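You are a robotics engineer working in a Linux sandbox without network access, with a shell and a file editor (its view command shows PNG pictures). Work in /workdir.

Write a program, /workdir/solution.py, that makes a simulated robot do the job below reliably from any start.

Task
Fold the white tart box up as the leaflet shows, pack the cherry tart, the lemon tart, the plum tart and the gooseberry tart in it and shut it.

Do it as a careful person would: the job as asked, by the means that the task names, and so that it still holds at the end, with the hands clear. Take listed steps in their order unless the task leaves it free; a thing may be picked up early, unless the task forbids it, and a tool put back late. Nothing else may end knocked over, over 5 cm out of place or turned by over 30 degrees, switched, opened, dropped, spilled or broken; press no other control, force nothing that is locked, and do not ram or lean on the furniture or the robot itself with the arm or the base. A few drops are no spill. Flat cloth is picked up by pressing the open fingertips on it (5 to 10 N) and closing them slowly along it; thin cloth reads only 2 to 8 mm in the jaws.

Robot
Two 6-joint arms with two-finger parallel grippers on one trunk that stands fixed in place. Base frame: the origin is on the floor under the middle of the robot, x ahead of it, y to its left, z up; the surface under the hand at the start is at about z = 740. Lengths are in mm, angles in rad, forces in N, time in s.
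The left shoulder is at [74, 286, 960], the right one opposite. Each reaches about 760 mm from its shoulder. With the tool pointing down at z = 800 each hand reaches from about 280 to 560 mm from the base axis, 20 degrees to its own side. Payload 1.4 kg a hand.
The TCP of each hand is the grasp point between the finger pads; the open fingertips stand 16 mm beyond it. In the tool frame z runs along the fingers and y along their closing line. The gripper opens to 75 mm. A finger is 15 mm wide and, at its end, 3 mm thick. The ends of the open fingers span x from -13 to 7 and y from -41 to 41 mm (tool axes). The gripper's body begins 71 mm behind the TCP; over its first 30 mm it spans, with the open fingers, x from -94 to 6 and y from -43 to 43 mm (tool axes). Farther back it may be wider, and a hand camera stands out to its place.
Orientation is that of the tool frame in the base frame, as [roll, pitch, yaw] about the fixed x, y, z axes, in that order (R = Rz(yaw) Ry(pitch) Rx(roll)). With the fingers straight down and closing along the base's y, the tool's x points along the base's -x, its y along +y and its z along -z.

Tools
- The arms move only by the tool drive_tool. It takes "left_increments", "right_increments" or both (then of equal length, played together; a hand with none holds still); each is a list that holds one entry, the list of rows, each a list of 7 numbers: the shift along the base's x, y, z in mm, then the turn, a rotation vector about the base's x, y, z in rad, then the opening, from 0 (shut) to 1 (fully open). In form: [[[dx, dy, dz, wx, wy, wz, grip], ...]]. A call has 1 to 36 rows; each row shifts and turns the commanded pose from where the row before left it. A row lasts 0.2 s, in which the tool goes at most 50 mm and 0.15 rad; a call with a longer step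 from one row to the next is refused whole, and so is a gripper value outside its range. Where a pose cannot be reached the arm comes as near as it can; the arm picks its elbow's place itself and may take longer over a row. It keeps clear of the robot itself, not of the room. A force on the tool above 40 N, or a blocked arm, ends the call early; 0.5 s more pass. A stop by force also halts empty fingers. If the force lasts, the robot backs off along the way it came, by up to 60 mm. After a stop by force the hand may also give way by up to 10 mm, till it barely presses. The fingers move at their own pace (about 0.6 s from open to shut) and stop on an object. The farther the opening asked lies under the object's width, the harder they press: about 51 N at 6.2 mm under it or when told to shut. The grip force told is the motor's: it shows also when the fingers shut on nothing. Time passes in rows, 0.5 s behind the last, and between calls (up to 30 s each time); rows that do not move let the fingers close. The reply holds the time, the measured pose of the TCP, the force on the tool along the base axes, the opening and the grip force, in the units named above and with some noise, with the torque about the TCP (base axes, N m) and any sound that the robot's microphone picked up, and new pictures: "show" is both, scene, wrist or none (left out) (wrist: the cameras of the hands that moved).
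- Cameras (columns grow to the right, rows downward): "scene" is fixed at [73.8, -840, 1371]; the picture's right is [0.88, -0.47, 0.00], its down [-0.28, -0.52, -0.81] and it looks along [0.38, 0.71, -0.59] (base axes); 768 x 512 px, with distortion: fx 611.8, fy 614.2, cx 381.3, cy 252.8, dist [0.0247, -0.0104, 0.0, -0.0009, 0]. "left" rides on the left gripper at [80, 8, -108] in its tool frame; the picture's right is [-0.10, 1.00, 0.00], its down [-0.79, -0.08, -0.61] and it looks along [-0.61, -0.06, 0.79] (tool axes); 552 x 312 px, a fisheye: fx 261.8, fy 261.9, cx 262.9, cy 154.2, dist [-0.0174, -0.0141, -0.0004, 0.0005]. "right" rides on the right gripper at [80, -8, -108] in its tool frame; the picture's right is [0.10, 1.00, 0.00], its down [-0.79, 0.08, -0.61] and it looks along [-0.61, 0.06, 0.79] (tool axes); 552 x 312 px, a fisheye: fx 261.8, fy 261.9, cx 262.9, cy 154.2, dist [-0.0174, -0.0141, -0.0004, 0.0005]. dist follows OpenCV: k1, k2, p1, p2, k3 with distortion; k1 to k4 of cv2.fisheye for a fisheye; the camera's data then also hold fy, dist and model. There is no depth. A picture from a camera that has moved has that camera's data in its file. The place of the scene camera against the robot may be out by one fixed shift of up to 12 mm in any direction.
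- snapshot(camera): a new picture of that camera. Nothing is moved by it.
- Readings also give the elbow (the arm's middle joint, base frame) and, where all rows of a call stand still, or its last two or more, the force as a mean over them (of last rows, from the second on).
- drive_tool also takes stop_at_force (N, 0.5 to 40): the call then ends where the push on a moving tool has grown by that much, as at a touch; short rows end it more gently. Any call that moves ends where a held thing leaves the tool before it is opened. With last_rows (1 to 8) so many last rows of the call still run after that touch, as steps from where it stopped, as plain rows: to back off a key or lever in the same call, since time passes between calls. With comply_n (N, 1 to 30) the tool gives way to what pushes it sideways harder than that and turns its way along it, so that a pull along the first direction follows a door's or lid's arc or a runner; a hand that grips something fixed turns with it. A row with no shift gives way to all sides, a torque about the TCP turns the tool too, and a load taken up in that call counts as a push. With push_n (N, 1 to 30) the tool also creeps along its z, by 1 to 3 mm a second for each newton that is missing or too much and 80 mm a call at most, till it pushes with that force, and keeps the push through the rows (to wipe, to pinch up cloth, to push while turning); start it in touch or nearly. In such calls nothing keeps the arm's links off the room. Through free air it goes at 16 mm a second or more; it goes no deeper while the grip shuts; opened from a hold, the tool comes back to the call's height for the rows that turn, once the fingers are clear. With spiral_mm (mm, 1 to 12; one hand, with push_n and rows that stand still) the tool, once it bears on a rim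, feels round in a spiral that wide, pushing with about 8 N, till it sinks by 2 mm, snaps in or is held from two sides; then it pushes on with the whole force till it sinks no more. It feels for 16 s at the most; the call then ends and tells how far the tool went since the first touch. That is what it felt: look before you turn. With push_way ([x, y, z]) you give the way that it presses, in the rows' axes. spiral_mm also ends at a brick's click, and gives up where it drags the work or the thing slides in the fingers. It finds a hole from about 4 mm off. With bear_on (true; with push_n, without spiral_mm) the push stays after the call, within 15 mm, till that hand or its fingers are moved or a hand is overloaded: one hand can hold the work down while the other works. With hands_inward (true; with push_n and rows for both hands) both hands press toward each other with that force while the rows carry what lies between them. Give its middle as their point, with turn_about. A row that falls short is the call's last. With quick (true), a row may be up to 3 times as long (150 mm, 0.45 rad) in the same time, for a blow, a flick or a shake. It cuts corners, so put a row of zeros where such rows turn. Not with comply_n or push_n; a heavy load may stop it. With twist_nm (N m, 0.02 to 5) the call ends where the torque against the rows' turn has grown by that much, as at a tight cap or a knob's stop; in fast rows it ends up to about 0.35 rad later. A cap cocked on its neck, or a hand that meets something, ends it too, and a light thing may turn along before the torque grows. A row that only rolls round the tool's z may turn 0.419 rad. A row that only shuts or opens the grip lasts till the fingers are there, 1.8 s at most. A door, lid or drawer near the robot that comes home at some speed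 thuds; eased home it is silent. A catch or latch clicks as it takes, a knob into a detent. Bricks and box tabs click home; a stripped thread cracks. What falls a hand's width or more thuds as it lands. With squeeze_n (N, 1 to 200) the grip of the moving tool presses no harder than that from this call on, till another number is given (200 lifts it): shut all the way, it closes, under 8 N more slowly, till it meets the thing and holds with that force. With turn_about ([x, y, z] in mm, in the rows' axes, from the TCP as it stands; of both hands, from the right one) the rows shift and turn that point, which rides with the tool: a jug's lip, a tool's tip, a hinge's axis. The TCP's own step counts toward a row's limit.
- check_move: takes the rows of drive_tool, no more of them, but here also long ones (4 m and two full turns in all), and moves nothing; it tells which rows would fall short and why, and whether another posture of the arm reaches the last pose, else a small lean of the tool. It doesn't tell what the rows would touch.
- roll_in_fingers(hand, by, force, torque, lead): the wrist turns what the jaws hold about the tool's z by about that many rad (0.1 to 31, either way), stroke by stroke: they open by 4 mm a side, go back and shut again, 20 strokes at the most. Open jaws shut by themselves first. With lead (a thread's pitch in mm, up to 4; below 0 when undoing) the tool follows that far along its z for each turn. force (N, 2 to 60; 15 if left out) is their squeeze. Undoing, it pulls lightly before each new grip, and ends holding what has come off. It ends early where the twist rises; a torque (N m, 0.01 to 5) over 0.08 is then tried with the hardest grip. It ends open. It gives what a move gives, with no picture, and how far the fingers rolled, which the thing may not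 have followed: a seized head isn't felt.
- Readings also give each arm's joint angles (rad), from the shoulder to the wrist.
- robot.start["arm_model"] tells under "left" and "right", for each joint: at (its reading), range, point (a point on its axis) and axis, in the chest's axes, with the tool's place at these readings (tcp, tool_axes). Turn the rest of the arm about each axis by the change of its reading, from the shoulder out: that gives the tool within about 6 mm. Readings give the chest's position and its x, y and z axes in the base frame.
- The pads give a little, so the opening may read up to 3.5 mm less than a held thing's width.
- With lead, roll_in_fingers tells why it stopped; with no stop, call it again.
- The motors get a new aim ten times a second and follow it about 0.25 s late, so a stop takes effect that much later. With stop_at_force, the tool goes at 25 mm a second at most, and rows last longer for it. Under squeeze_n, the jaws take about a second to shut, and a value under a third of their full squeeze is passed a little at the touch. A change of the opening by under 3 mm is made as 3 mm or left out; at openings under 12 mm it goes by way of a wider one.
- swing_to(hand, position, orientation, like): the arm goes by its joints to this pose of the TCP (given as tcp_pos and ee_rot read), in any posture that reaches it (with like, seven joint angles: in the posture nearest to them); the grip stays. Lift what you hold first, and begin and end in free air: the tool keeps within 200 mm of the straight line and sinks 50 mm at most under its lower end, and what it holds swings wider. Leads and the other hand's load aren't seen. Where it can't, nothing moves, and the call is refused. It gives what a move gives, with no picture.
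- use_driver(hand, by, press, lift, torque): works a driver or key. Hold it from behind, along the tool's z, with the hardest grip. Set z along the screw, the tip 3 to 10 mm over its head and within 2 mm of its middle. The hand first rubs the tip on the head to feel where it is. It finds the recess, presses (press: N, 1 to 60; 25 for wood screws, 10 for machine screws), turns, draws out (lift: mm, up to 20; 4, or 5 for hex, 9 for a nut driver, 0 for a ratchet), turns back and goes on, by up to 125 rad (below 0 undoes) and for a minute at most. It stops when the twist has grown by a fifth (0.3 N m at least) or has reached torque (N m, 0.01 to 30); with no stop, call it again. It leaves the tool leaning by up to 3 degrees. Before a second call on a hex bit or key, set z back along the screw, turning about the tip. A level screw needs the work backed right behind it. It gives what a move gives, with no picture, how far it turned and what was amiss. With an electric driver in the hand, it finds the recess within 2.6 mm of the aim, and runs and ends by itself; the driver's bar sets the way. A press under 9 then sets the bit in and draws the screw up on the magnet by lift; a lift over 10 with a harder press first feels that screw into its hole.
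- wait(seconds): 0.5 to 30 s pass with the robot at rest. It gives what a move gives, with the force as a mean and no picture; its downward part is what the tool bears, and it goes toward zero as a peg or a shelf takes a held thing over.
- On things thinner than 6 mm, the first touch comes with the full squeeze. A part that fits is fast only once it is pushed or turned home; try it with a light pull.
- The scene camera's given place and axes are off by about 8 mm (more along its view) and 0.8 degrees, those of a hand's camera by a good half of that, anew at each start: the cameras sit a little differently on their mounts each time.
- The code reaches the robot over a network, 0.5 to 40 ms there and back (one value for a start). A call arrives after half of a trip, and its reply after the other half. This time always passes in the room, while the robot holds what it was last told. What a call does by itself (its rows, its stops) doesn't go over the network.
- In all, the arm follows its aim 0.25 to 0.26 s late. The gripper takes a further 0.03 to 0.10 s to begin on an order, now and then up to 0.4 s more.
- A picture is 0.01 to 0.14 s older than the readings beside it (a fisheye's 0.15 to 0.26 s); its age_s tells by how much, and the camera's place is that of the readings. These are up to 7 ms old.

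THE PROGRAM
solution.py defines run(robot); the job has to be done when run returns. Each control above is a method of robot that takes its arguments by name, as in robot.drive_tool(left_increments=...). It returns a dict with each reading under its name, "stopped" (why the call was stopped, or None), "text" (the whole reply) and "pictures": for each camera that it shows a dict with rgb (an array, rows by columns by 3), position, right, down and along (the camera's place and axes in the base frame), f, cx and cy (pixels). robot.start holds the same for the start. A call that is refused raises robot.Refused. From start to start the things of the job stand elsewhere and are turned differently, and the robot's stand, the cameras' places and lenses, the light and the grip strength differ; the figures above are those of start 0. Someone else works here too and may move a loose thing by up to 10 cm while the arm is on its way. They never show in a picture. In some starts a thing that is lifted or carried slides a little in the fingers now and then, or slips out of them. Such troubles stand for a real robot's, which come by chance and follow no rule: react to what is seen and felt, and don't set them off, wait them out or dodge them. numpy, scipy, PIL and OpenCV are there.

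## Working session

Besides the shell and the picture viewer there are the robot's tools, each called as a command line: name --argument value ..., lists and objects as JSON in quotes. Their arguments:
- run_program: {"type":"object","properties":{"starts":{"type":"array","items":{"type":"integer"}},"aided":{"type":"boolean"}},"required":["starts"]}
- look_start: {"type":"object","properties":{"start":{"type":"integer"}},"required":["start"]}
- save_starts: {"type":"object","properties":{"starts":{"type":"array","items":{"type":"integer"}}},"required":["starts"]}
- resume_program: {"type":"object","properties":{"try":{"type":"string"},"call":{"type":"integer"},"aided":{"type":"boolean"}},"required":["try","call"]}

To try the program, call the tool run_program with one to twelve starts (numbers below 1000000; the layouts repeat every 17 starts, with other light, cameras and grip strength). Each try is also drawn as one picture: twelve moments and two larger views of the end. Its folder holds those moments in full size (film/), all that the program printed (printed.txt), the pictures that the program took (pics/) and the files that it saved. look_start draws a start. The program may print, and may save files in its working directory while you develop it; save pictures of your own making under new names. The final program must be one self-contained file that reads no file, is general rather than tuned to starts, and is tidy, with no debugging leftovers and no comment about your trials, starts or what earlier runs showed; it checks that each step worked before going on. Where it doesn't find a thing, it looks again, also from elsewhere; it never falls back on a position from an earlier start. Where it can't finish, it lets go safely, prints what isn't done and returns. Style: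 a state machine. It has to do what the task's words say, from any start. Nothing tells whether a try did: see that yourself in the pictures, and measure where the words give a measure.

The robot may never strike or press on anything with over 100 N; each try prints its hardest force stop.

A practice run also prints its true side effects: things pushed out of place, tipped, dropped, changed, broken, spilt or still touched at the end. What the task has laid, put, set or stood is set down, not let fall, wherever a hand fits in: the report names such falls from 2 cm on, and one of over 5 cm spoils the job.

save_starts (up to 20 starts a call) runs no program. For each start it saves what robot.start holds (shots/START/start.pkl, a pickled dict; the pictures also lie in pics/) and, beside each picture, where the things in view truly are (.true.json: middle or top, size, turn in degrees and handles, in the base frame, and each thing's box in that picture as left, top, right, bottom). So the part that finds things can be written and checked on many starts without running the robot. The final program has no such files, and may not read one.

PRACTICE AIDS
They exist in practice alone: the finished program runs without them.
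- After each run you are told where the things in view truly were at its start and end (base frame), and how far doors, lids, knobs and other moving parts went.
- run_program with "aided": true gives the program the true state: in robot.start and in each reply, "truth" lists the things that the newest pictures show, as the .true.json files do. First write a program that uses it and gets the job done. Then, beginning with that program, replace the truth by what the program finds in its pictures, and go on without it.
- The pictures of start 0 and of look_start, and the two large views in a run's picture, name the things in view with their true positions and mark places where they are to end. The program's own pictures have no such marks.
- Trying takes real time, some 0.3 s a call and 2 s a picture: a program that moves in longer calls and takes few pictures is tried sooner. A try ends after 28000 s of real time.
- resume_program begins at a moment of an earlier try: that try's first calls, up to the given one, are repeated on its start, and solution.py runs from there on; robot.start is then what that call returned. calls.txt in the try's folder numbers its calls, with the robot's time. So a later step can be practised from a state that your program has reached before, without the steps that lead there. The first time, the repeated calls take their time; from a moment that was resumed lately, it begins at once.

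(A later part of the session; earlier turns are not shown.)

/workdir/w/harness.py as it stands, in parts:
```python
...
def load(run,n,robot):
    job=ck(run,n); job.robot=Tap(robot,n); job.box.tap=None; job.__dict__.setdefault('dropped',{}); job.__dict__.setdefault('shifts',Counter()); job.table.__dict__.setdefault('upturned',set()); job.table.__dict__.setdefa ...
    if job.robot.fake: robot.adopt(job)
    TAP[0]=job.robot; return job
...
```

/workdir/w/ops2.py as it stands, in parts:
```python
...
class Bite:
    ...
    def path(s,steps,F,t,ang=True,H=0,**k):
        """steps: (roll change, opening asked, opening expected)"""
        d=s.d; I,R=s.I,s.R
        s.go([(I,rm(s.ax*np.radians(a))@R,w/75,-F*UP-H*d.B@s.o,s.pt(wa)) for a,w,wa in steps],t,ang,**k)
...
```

View /workdir/w/ends_133.png

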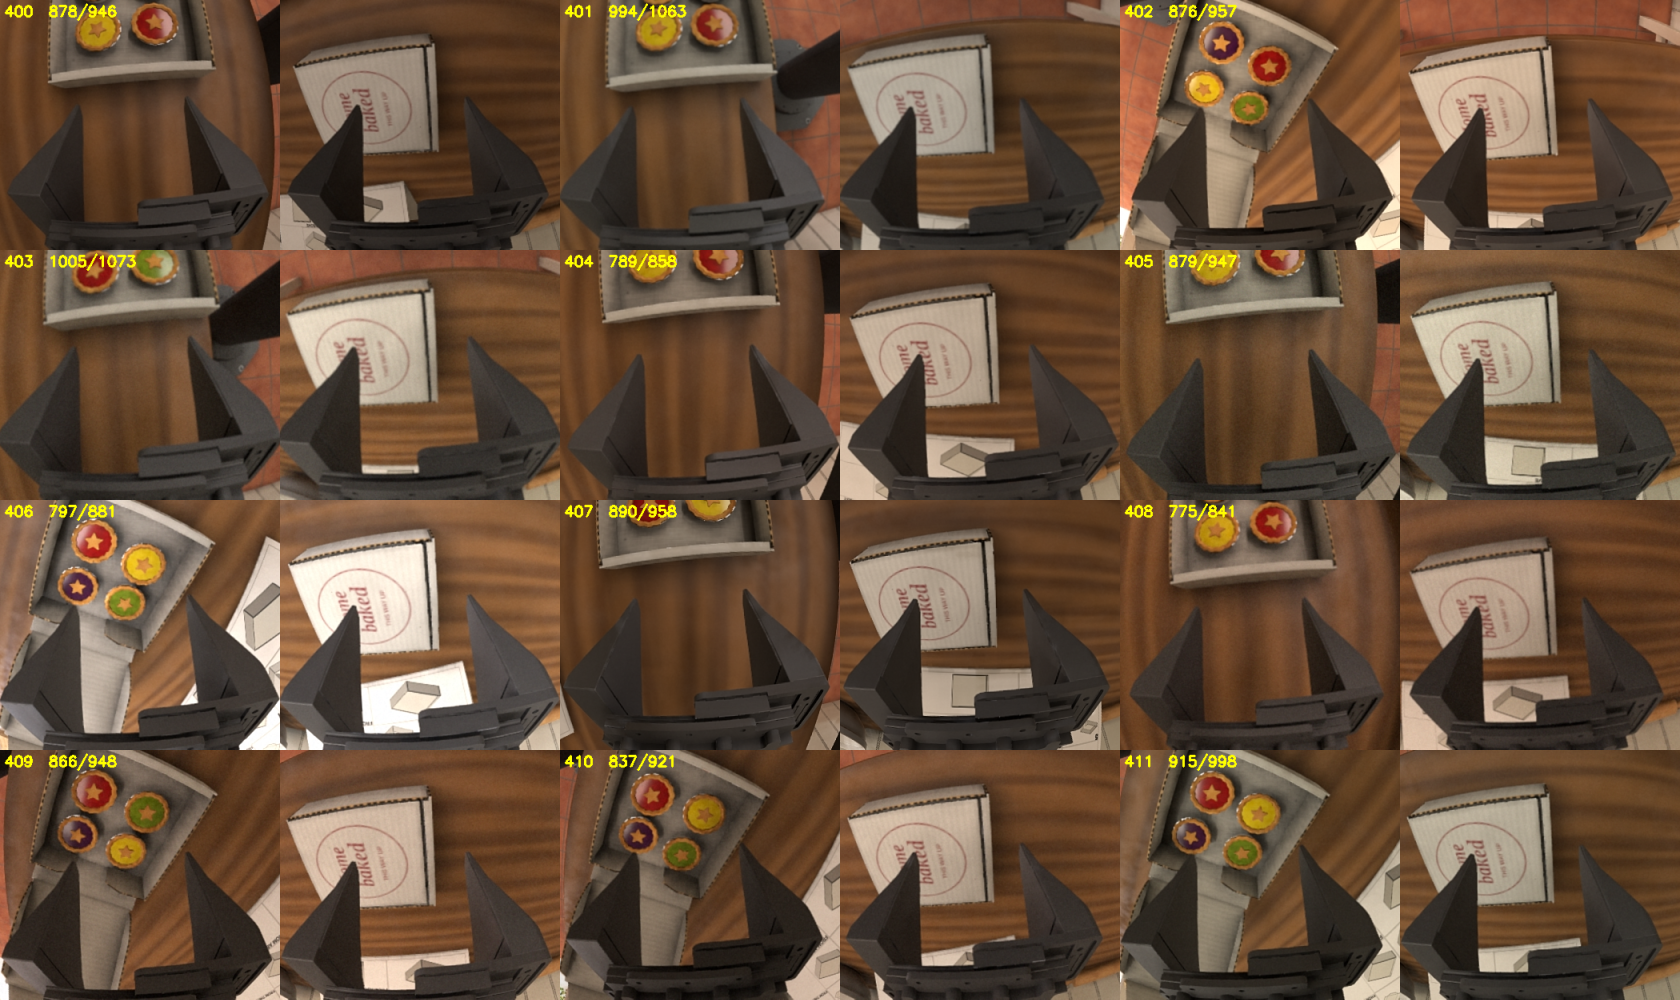

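```bash
cd /workdir/w; cat > z1.py <<'E'
import sys,glob,os,re,json,cv2,numpy as np
run=sys.argv[1]; tiles=[]
for d in sorted(glob.glob(f'/workdir/runs/{run}_start*')):
    A=sorted((int(os.path.basename(p).split('_')[0]),os.path.basename(p).split('_')[1][0],p) for p in glob.glob(d+'/pics/*.png') if 'scene' not in p)
    cams=[(n,h,p,json.load(open(p[:-4]+'.json'))) for n,h,p in A]
    ins=[(n,p) for n,h,p,c in cams if h=='l' and 0.25<c['right'][1]<0.55 and c['right'][0]>0.8 and abs(c['position'][1]-90)<70 and 970<c['position'][2]<1040 and n>0.6*cams[-1][0]]
    pairs=[a[0] for a,b in zip(cams,cams[1:]) if b[0]-a[0]==1 and a[1]!=b[1] and a[0]>0]
    print(d[-3:],'inside views',[n for n,_ in ins],'two-hand looks',pairs)
    t=cv2.imread(ins[-1][1])[:250,100:420].copy(); cv2.putText(t,d[-3:],(5,20),0,0.6,(0,255,255),2); tiles.append(t)
while len(tiles)%4: tiles.append(tiles[0]*0)
cv2.imwrite('/workdir/w/ends_%s.png'%run,np.vstack([np.hstack(tiles[i:i+4]) for i in range(0,len(tiles),4)]))
E
python z1.py 133
```

```text
400 inside views [694, 729, 764, 864] two-hand looks [4, 39, 45, 50, 56]
401 inside views [798, 834, 871, 908, 980] two-hand looks [5, 40, 46, 52, 58, 452]
402 inside views [727, 757, 794, 837, 876] two-hand looks [5, 38, 44, 50, 56]
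403 inside views [827, 863, 905, 949, 990] two-hand looks [4, 39, 44, 50, 56, 133, 138, 144, 176]
404 inside views [627, 660, 696, 735, 775] two-hand looks [4, 39, 44, 50, 56, 364, 599]
405 inside views [687, 720, 758, 799, 865] two-hand looks [4, 39, 45, 51, 57]
406 inside views [644, 679, 713, 757, 797] two-hand looks [5, 39, 45, 51, 57]
407 inside views [683, 715, 752, 788, 833, 876] two-hand looks [5, 39, 45, 50, 56, 402, 792]
408 inside views [617, 648, 685, 723, 761] two-hand looks [4, 38, 44, 50, 56, 365]
409 inside views [691, 728, 763, 807, 866] two-hand looks [4, 39, 45, 51, 57]
410 inside views [681, 718, 753, 794, 837] two-hand looks [4, 39, 45, 51, 57]
411 inside views [721, 757, 794, 838, 871, 915] two-hand looks [4, 38, 44, 50, 56, 95, 164]
```

View /workdir/w/ends_133.png

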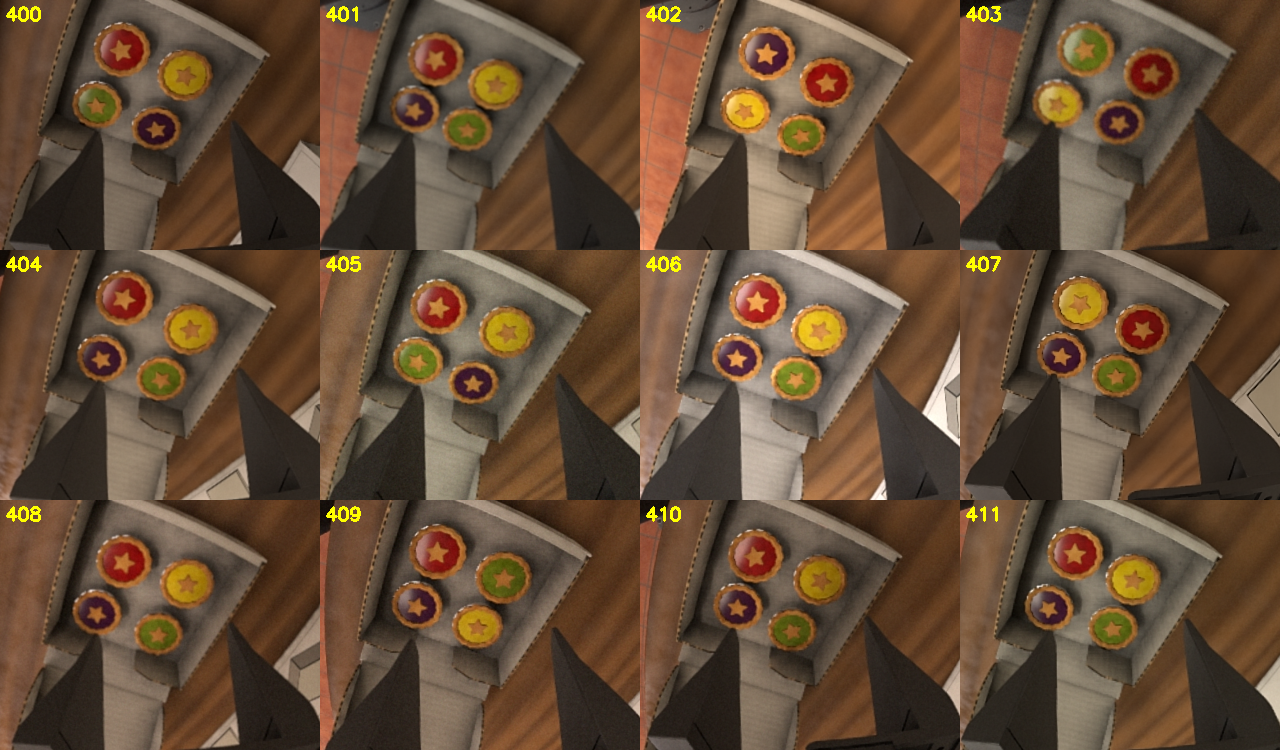

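```bash
cd /workdir/w; cat > z2.py <<'E'
import glob,os,cv2,numpy as np
rows=[]
for s,lo,hi in ((403,100,146),(407,752,835),(411,794,916),(411,60,97)):
    A=sorted((int(os.path.basename(p).split('_')[0]),p) for p in glob.glob(f'/workdir/runs/133_start{s}/pics/*.png') if 'scene' not in p)
    T=[]
    for n,p in A:
        if lo<=n<=hi:
            t=cv2.resize(cv2.imread(p),None,fx=.55,fy=.55,interpolation=cv2.INTER_AREA); cv2.putText(t,'%d %s'%(s,os.path.basename(p)[:-4]),(5,15),0,0.5,(0,255,255),1); T.append(t)
    while len(T)%6: T.append(T[0]*0)
    rows+=[np.hstack(T[i:i+6]) for i in range(0,len(T),6)]
cv2.imwrite('/workdir/w/odd_133.png',np.vstack(rows)); print(len(rows))
E
python z2.py
```

```text
8
```

View /workdir/w/odd_133.png

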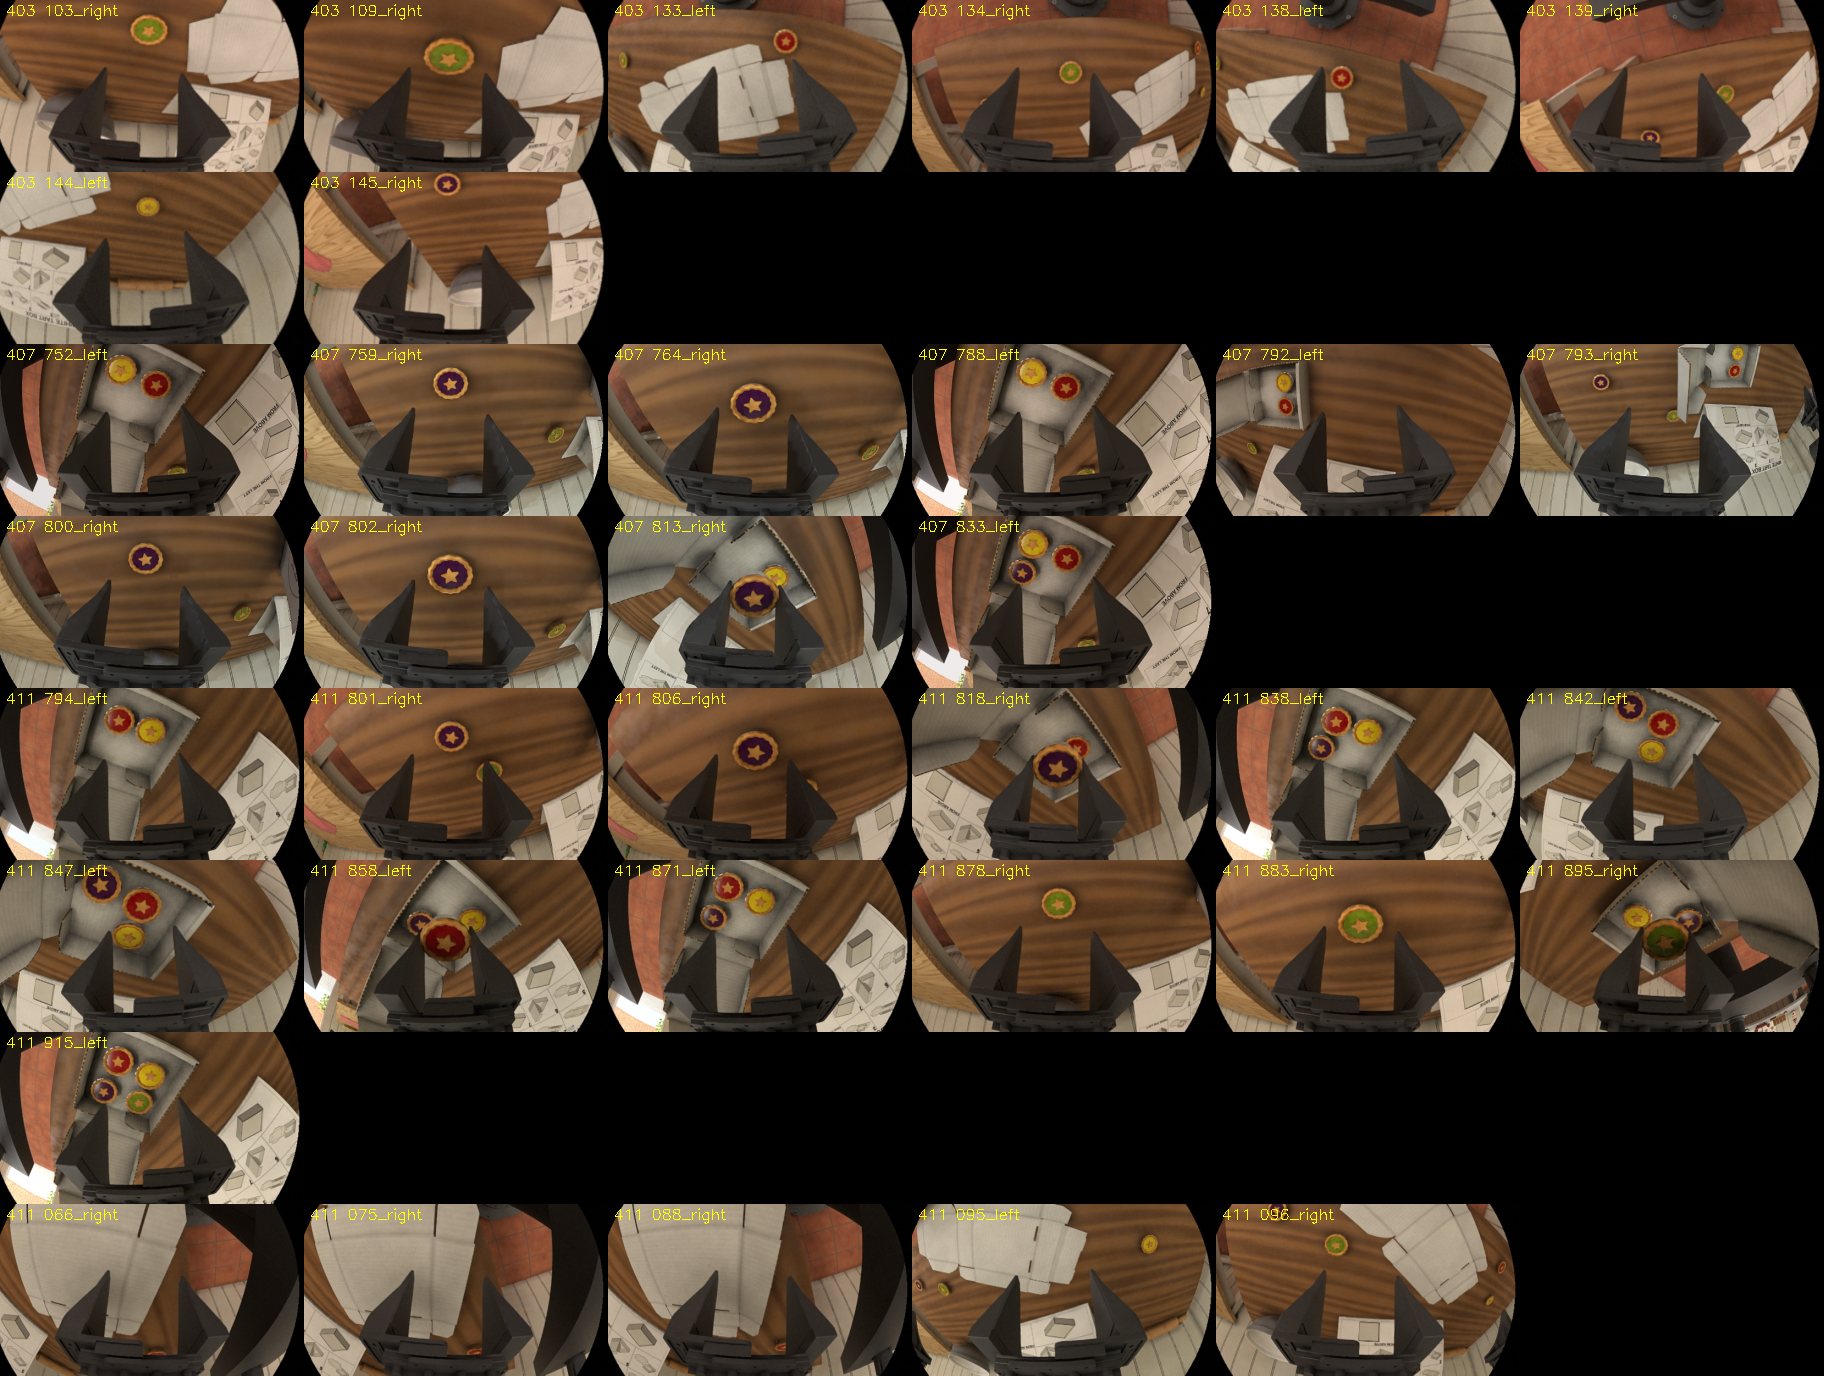

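```bash
cd /workdir; cmp solution.py runs/133_start411/solution.py && echo same; grep -nE "#" solution.py | grep -v -- "# ------" | cut -c1-170; grep -niE "\btrial|earlier run|debug|todo|truth|np\.load|imread|imwrite|\bopen\(" solution.py; cat runs/133_start4*/printed.txt | sort | uniq -c
```

```text
same
85:# Spheres that wrap a hand and forearm: link, centre, radius, and the way they ride with the fingers.
736:# Tints are the logarithms of red over green and of green over blue. These are taken from the table's wood.
991:LETTING_GO = 7  # Rows for which a hand stays where it opens: the jaws are sometimes late.
993:# To catch an edge, the outer finger comes off the table bit by bit while the jaws close: share of the dip, and mm.
1514:TART_HOLD = 1  # Jaws that are told this keep the grip they have, and don't go after a tart that slides.
2313:# The main line of states: what each is to do, the step with its arguments, and how often it may be tried.
679:    def trial(self, hand, view, guess):
701:        before, trials = (self.angles, self.P), []
704:            trials.append(self.trial(hand, view, guess))
705:        share, _, self.angles, change, self.P = max(trials, key=lambda trial: trial[1])
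     12 The box is folded, packed and shut.
```

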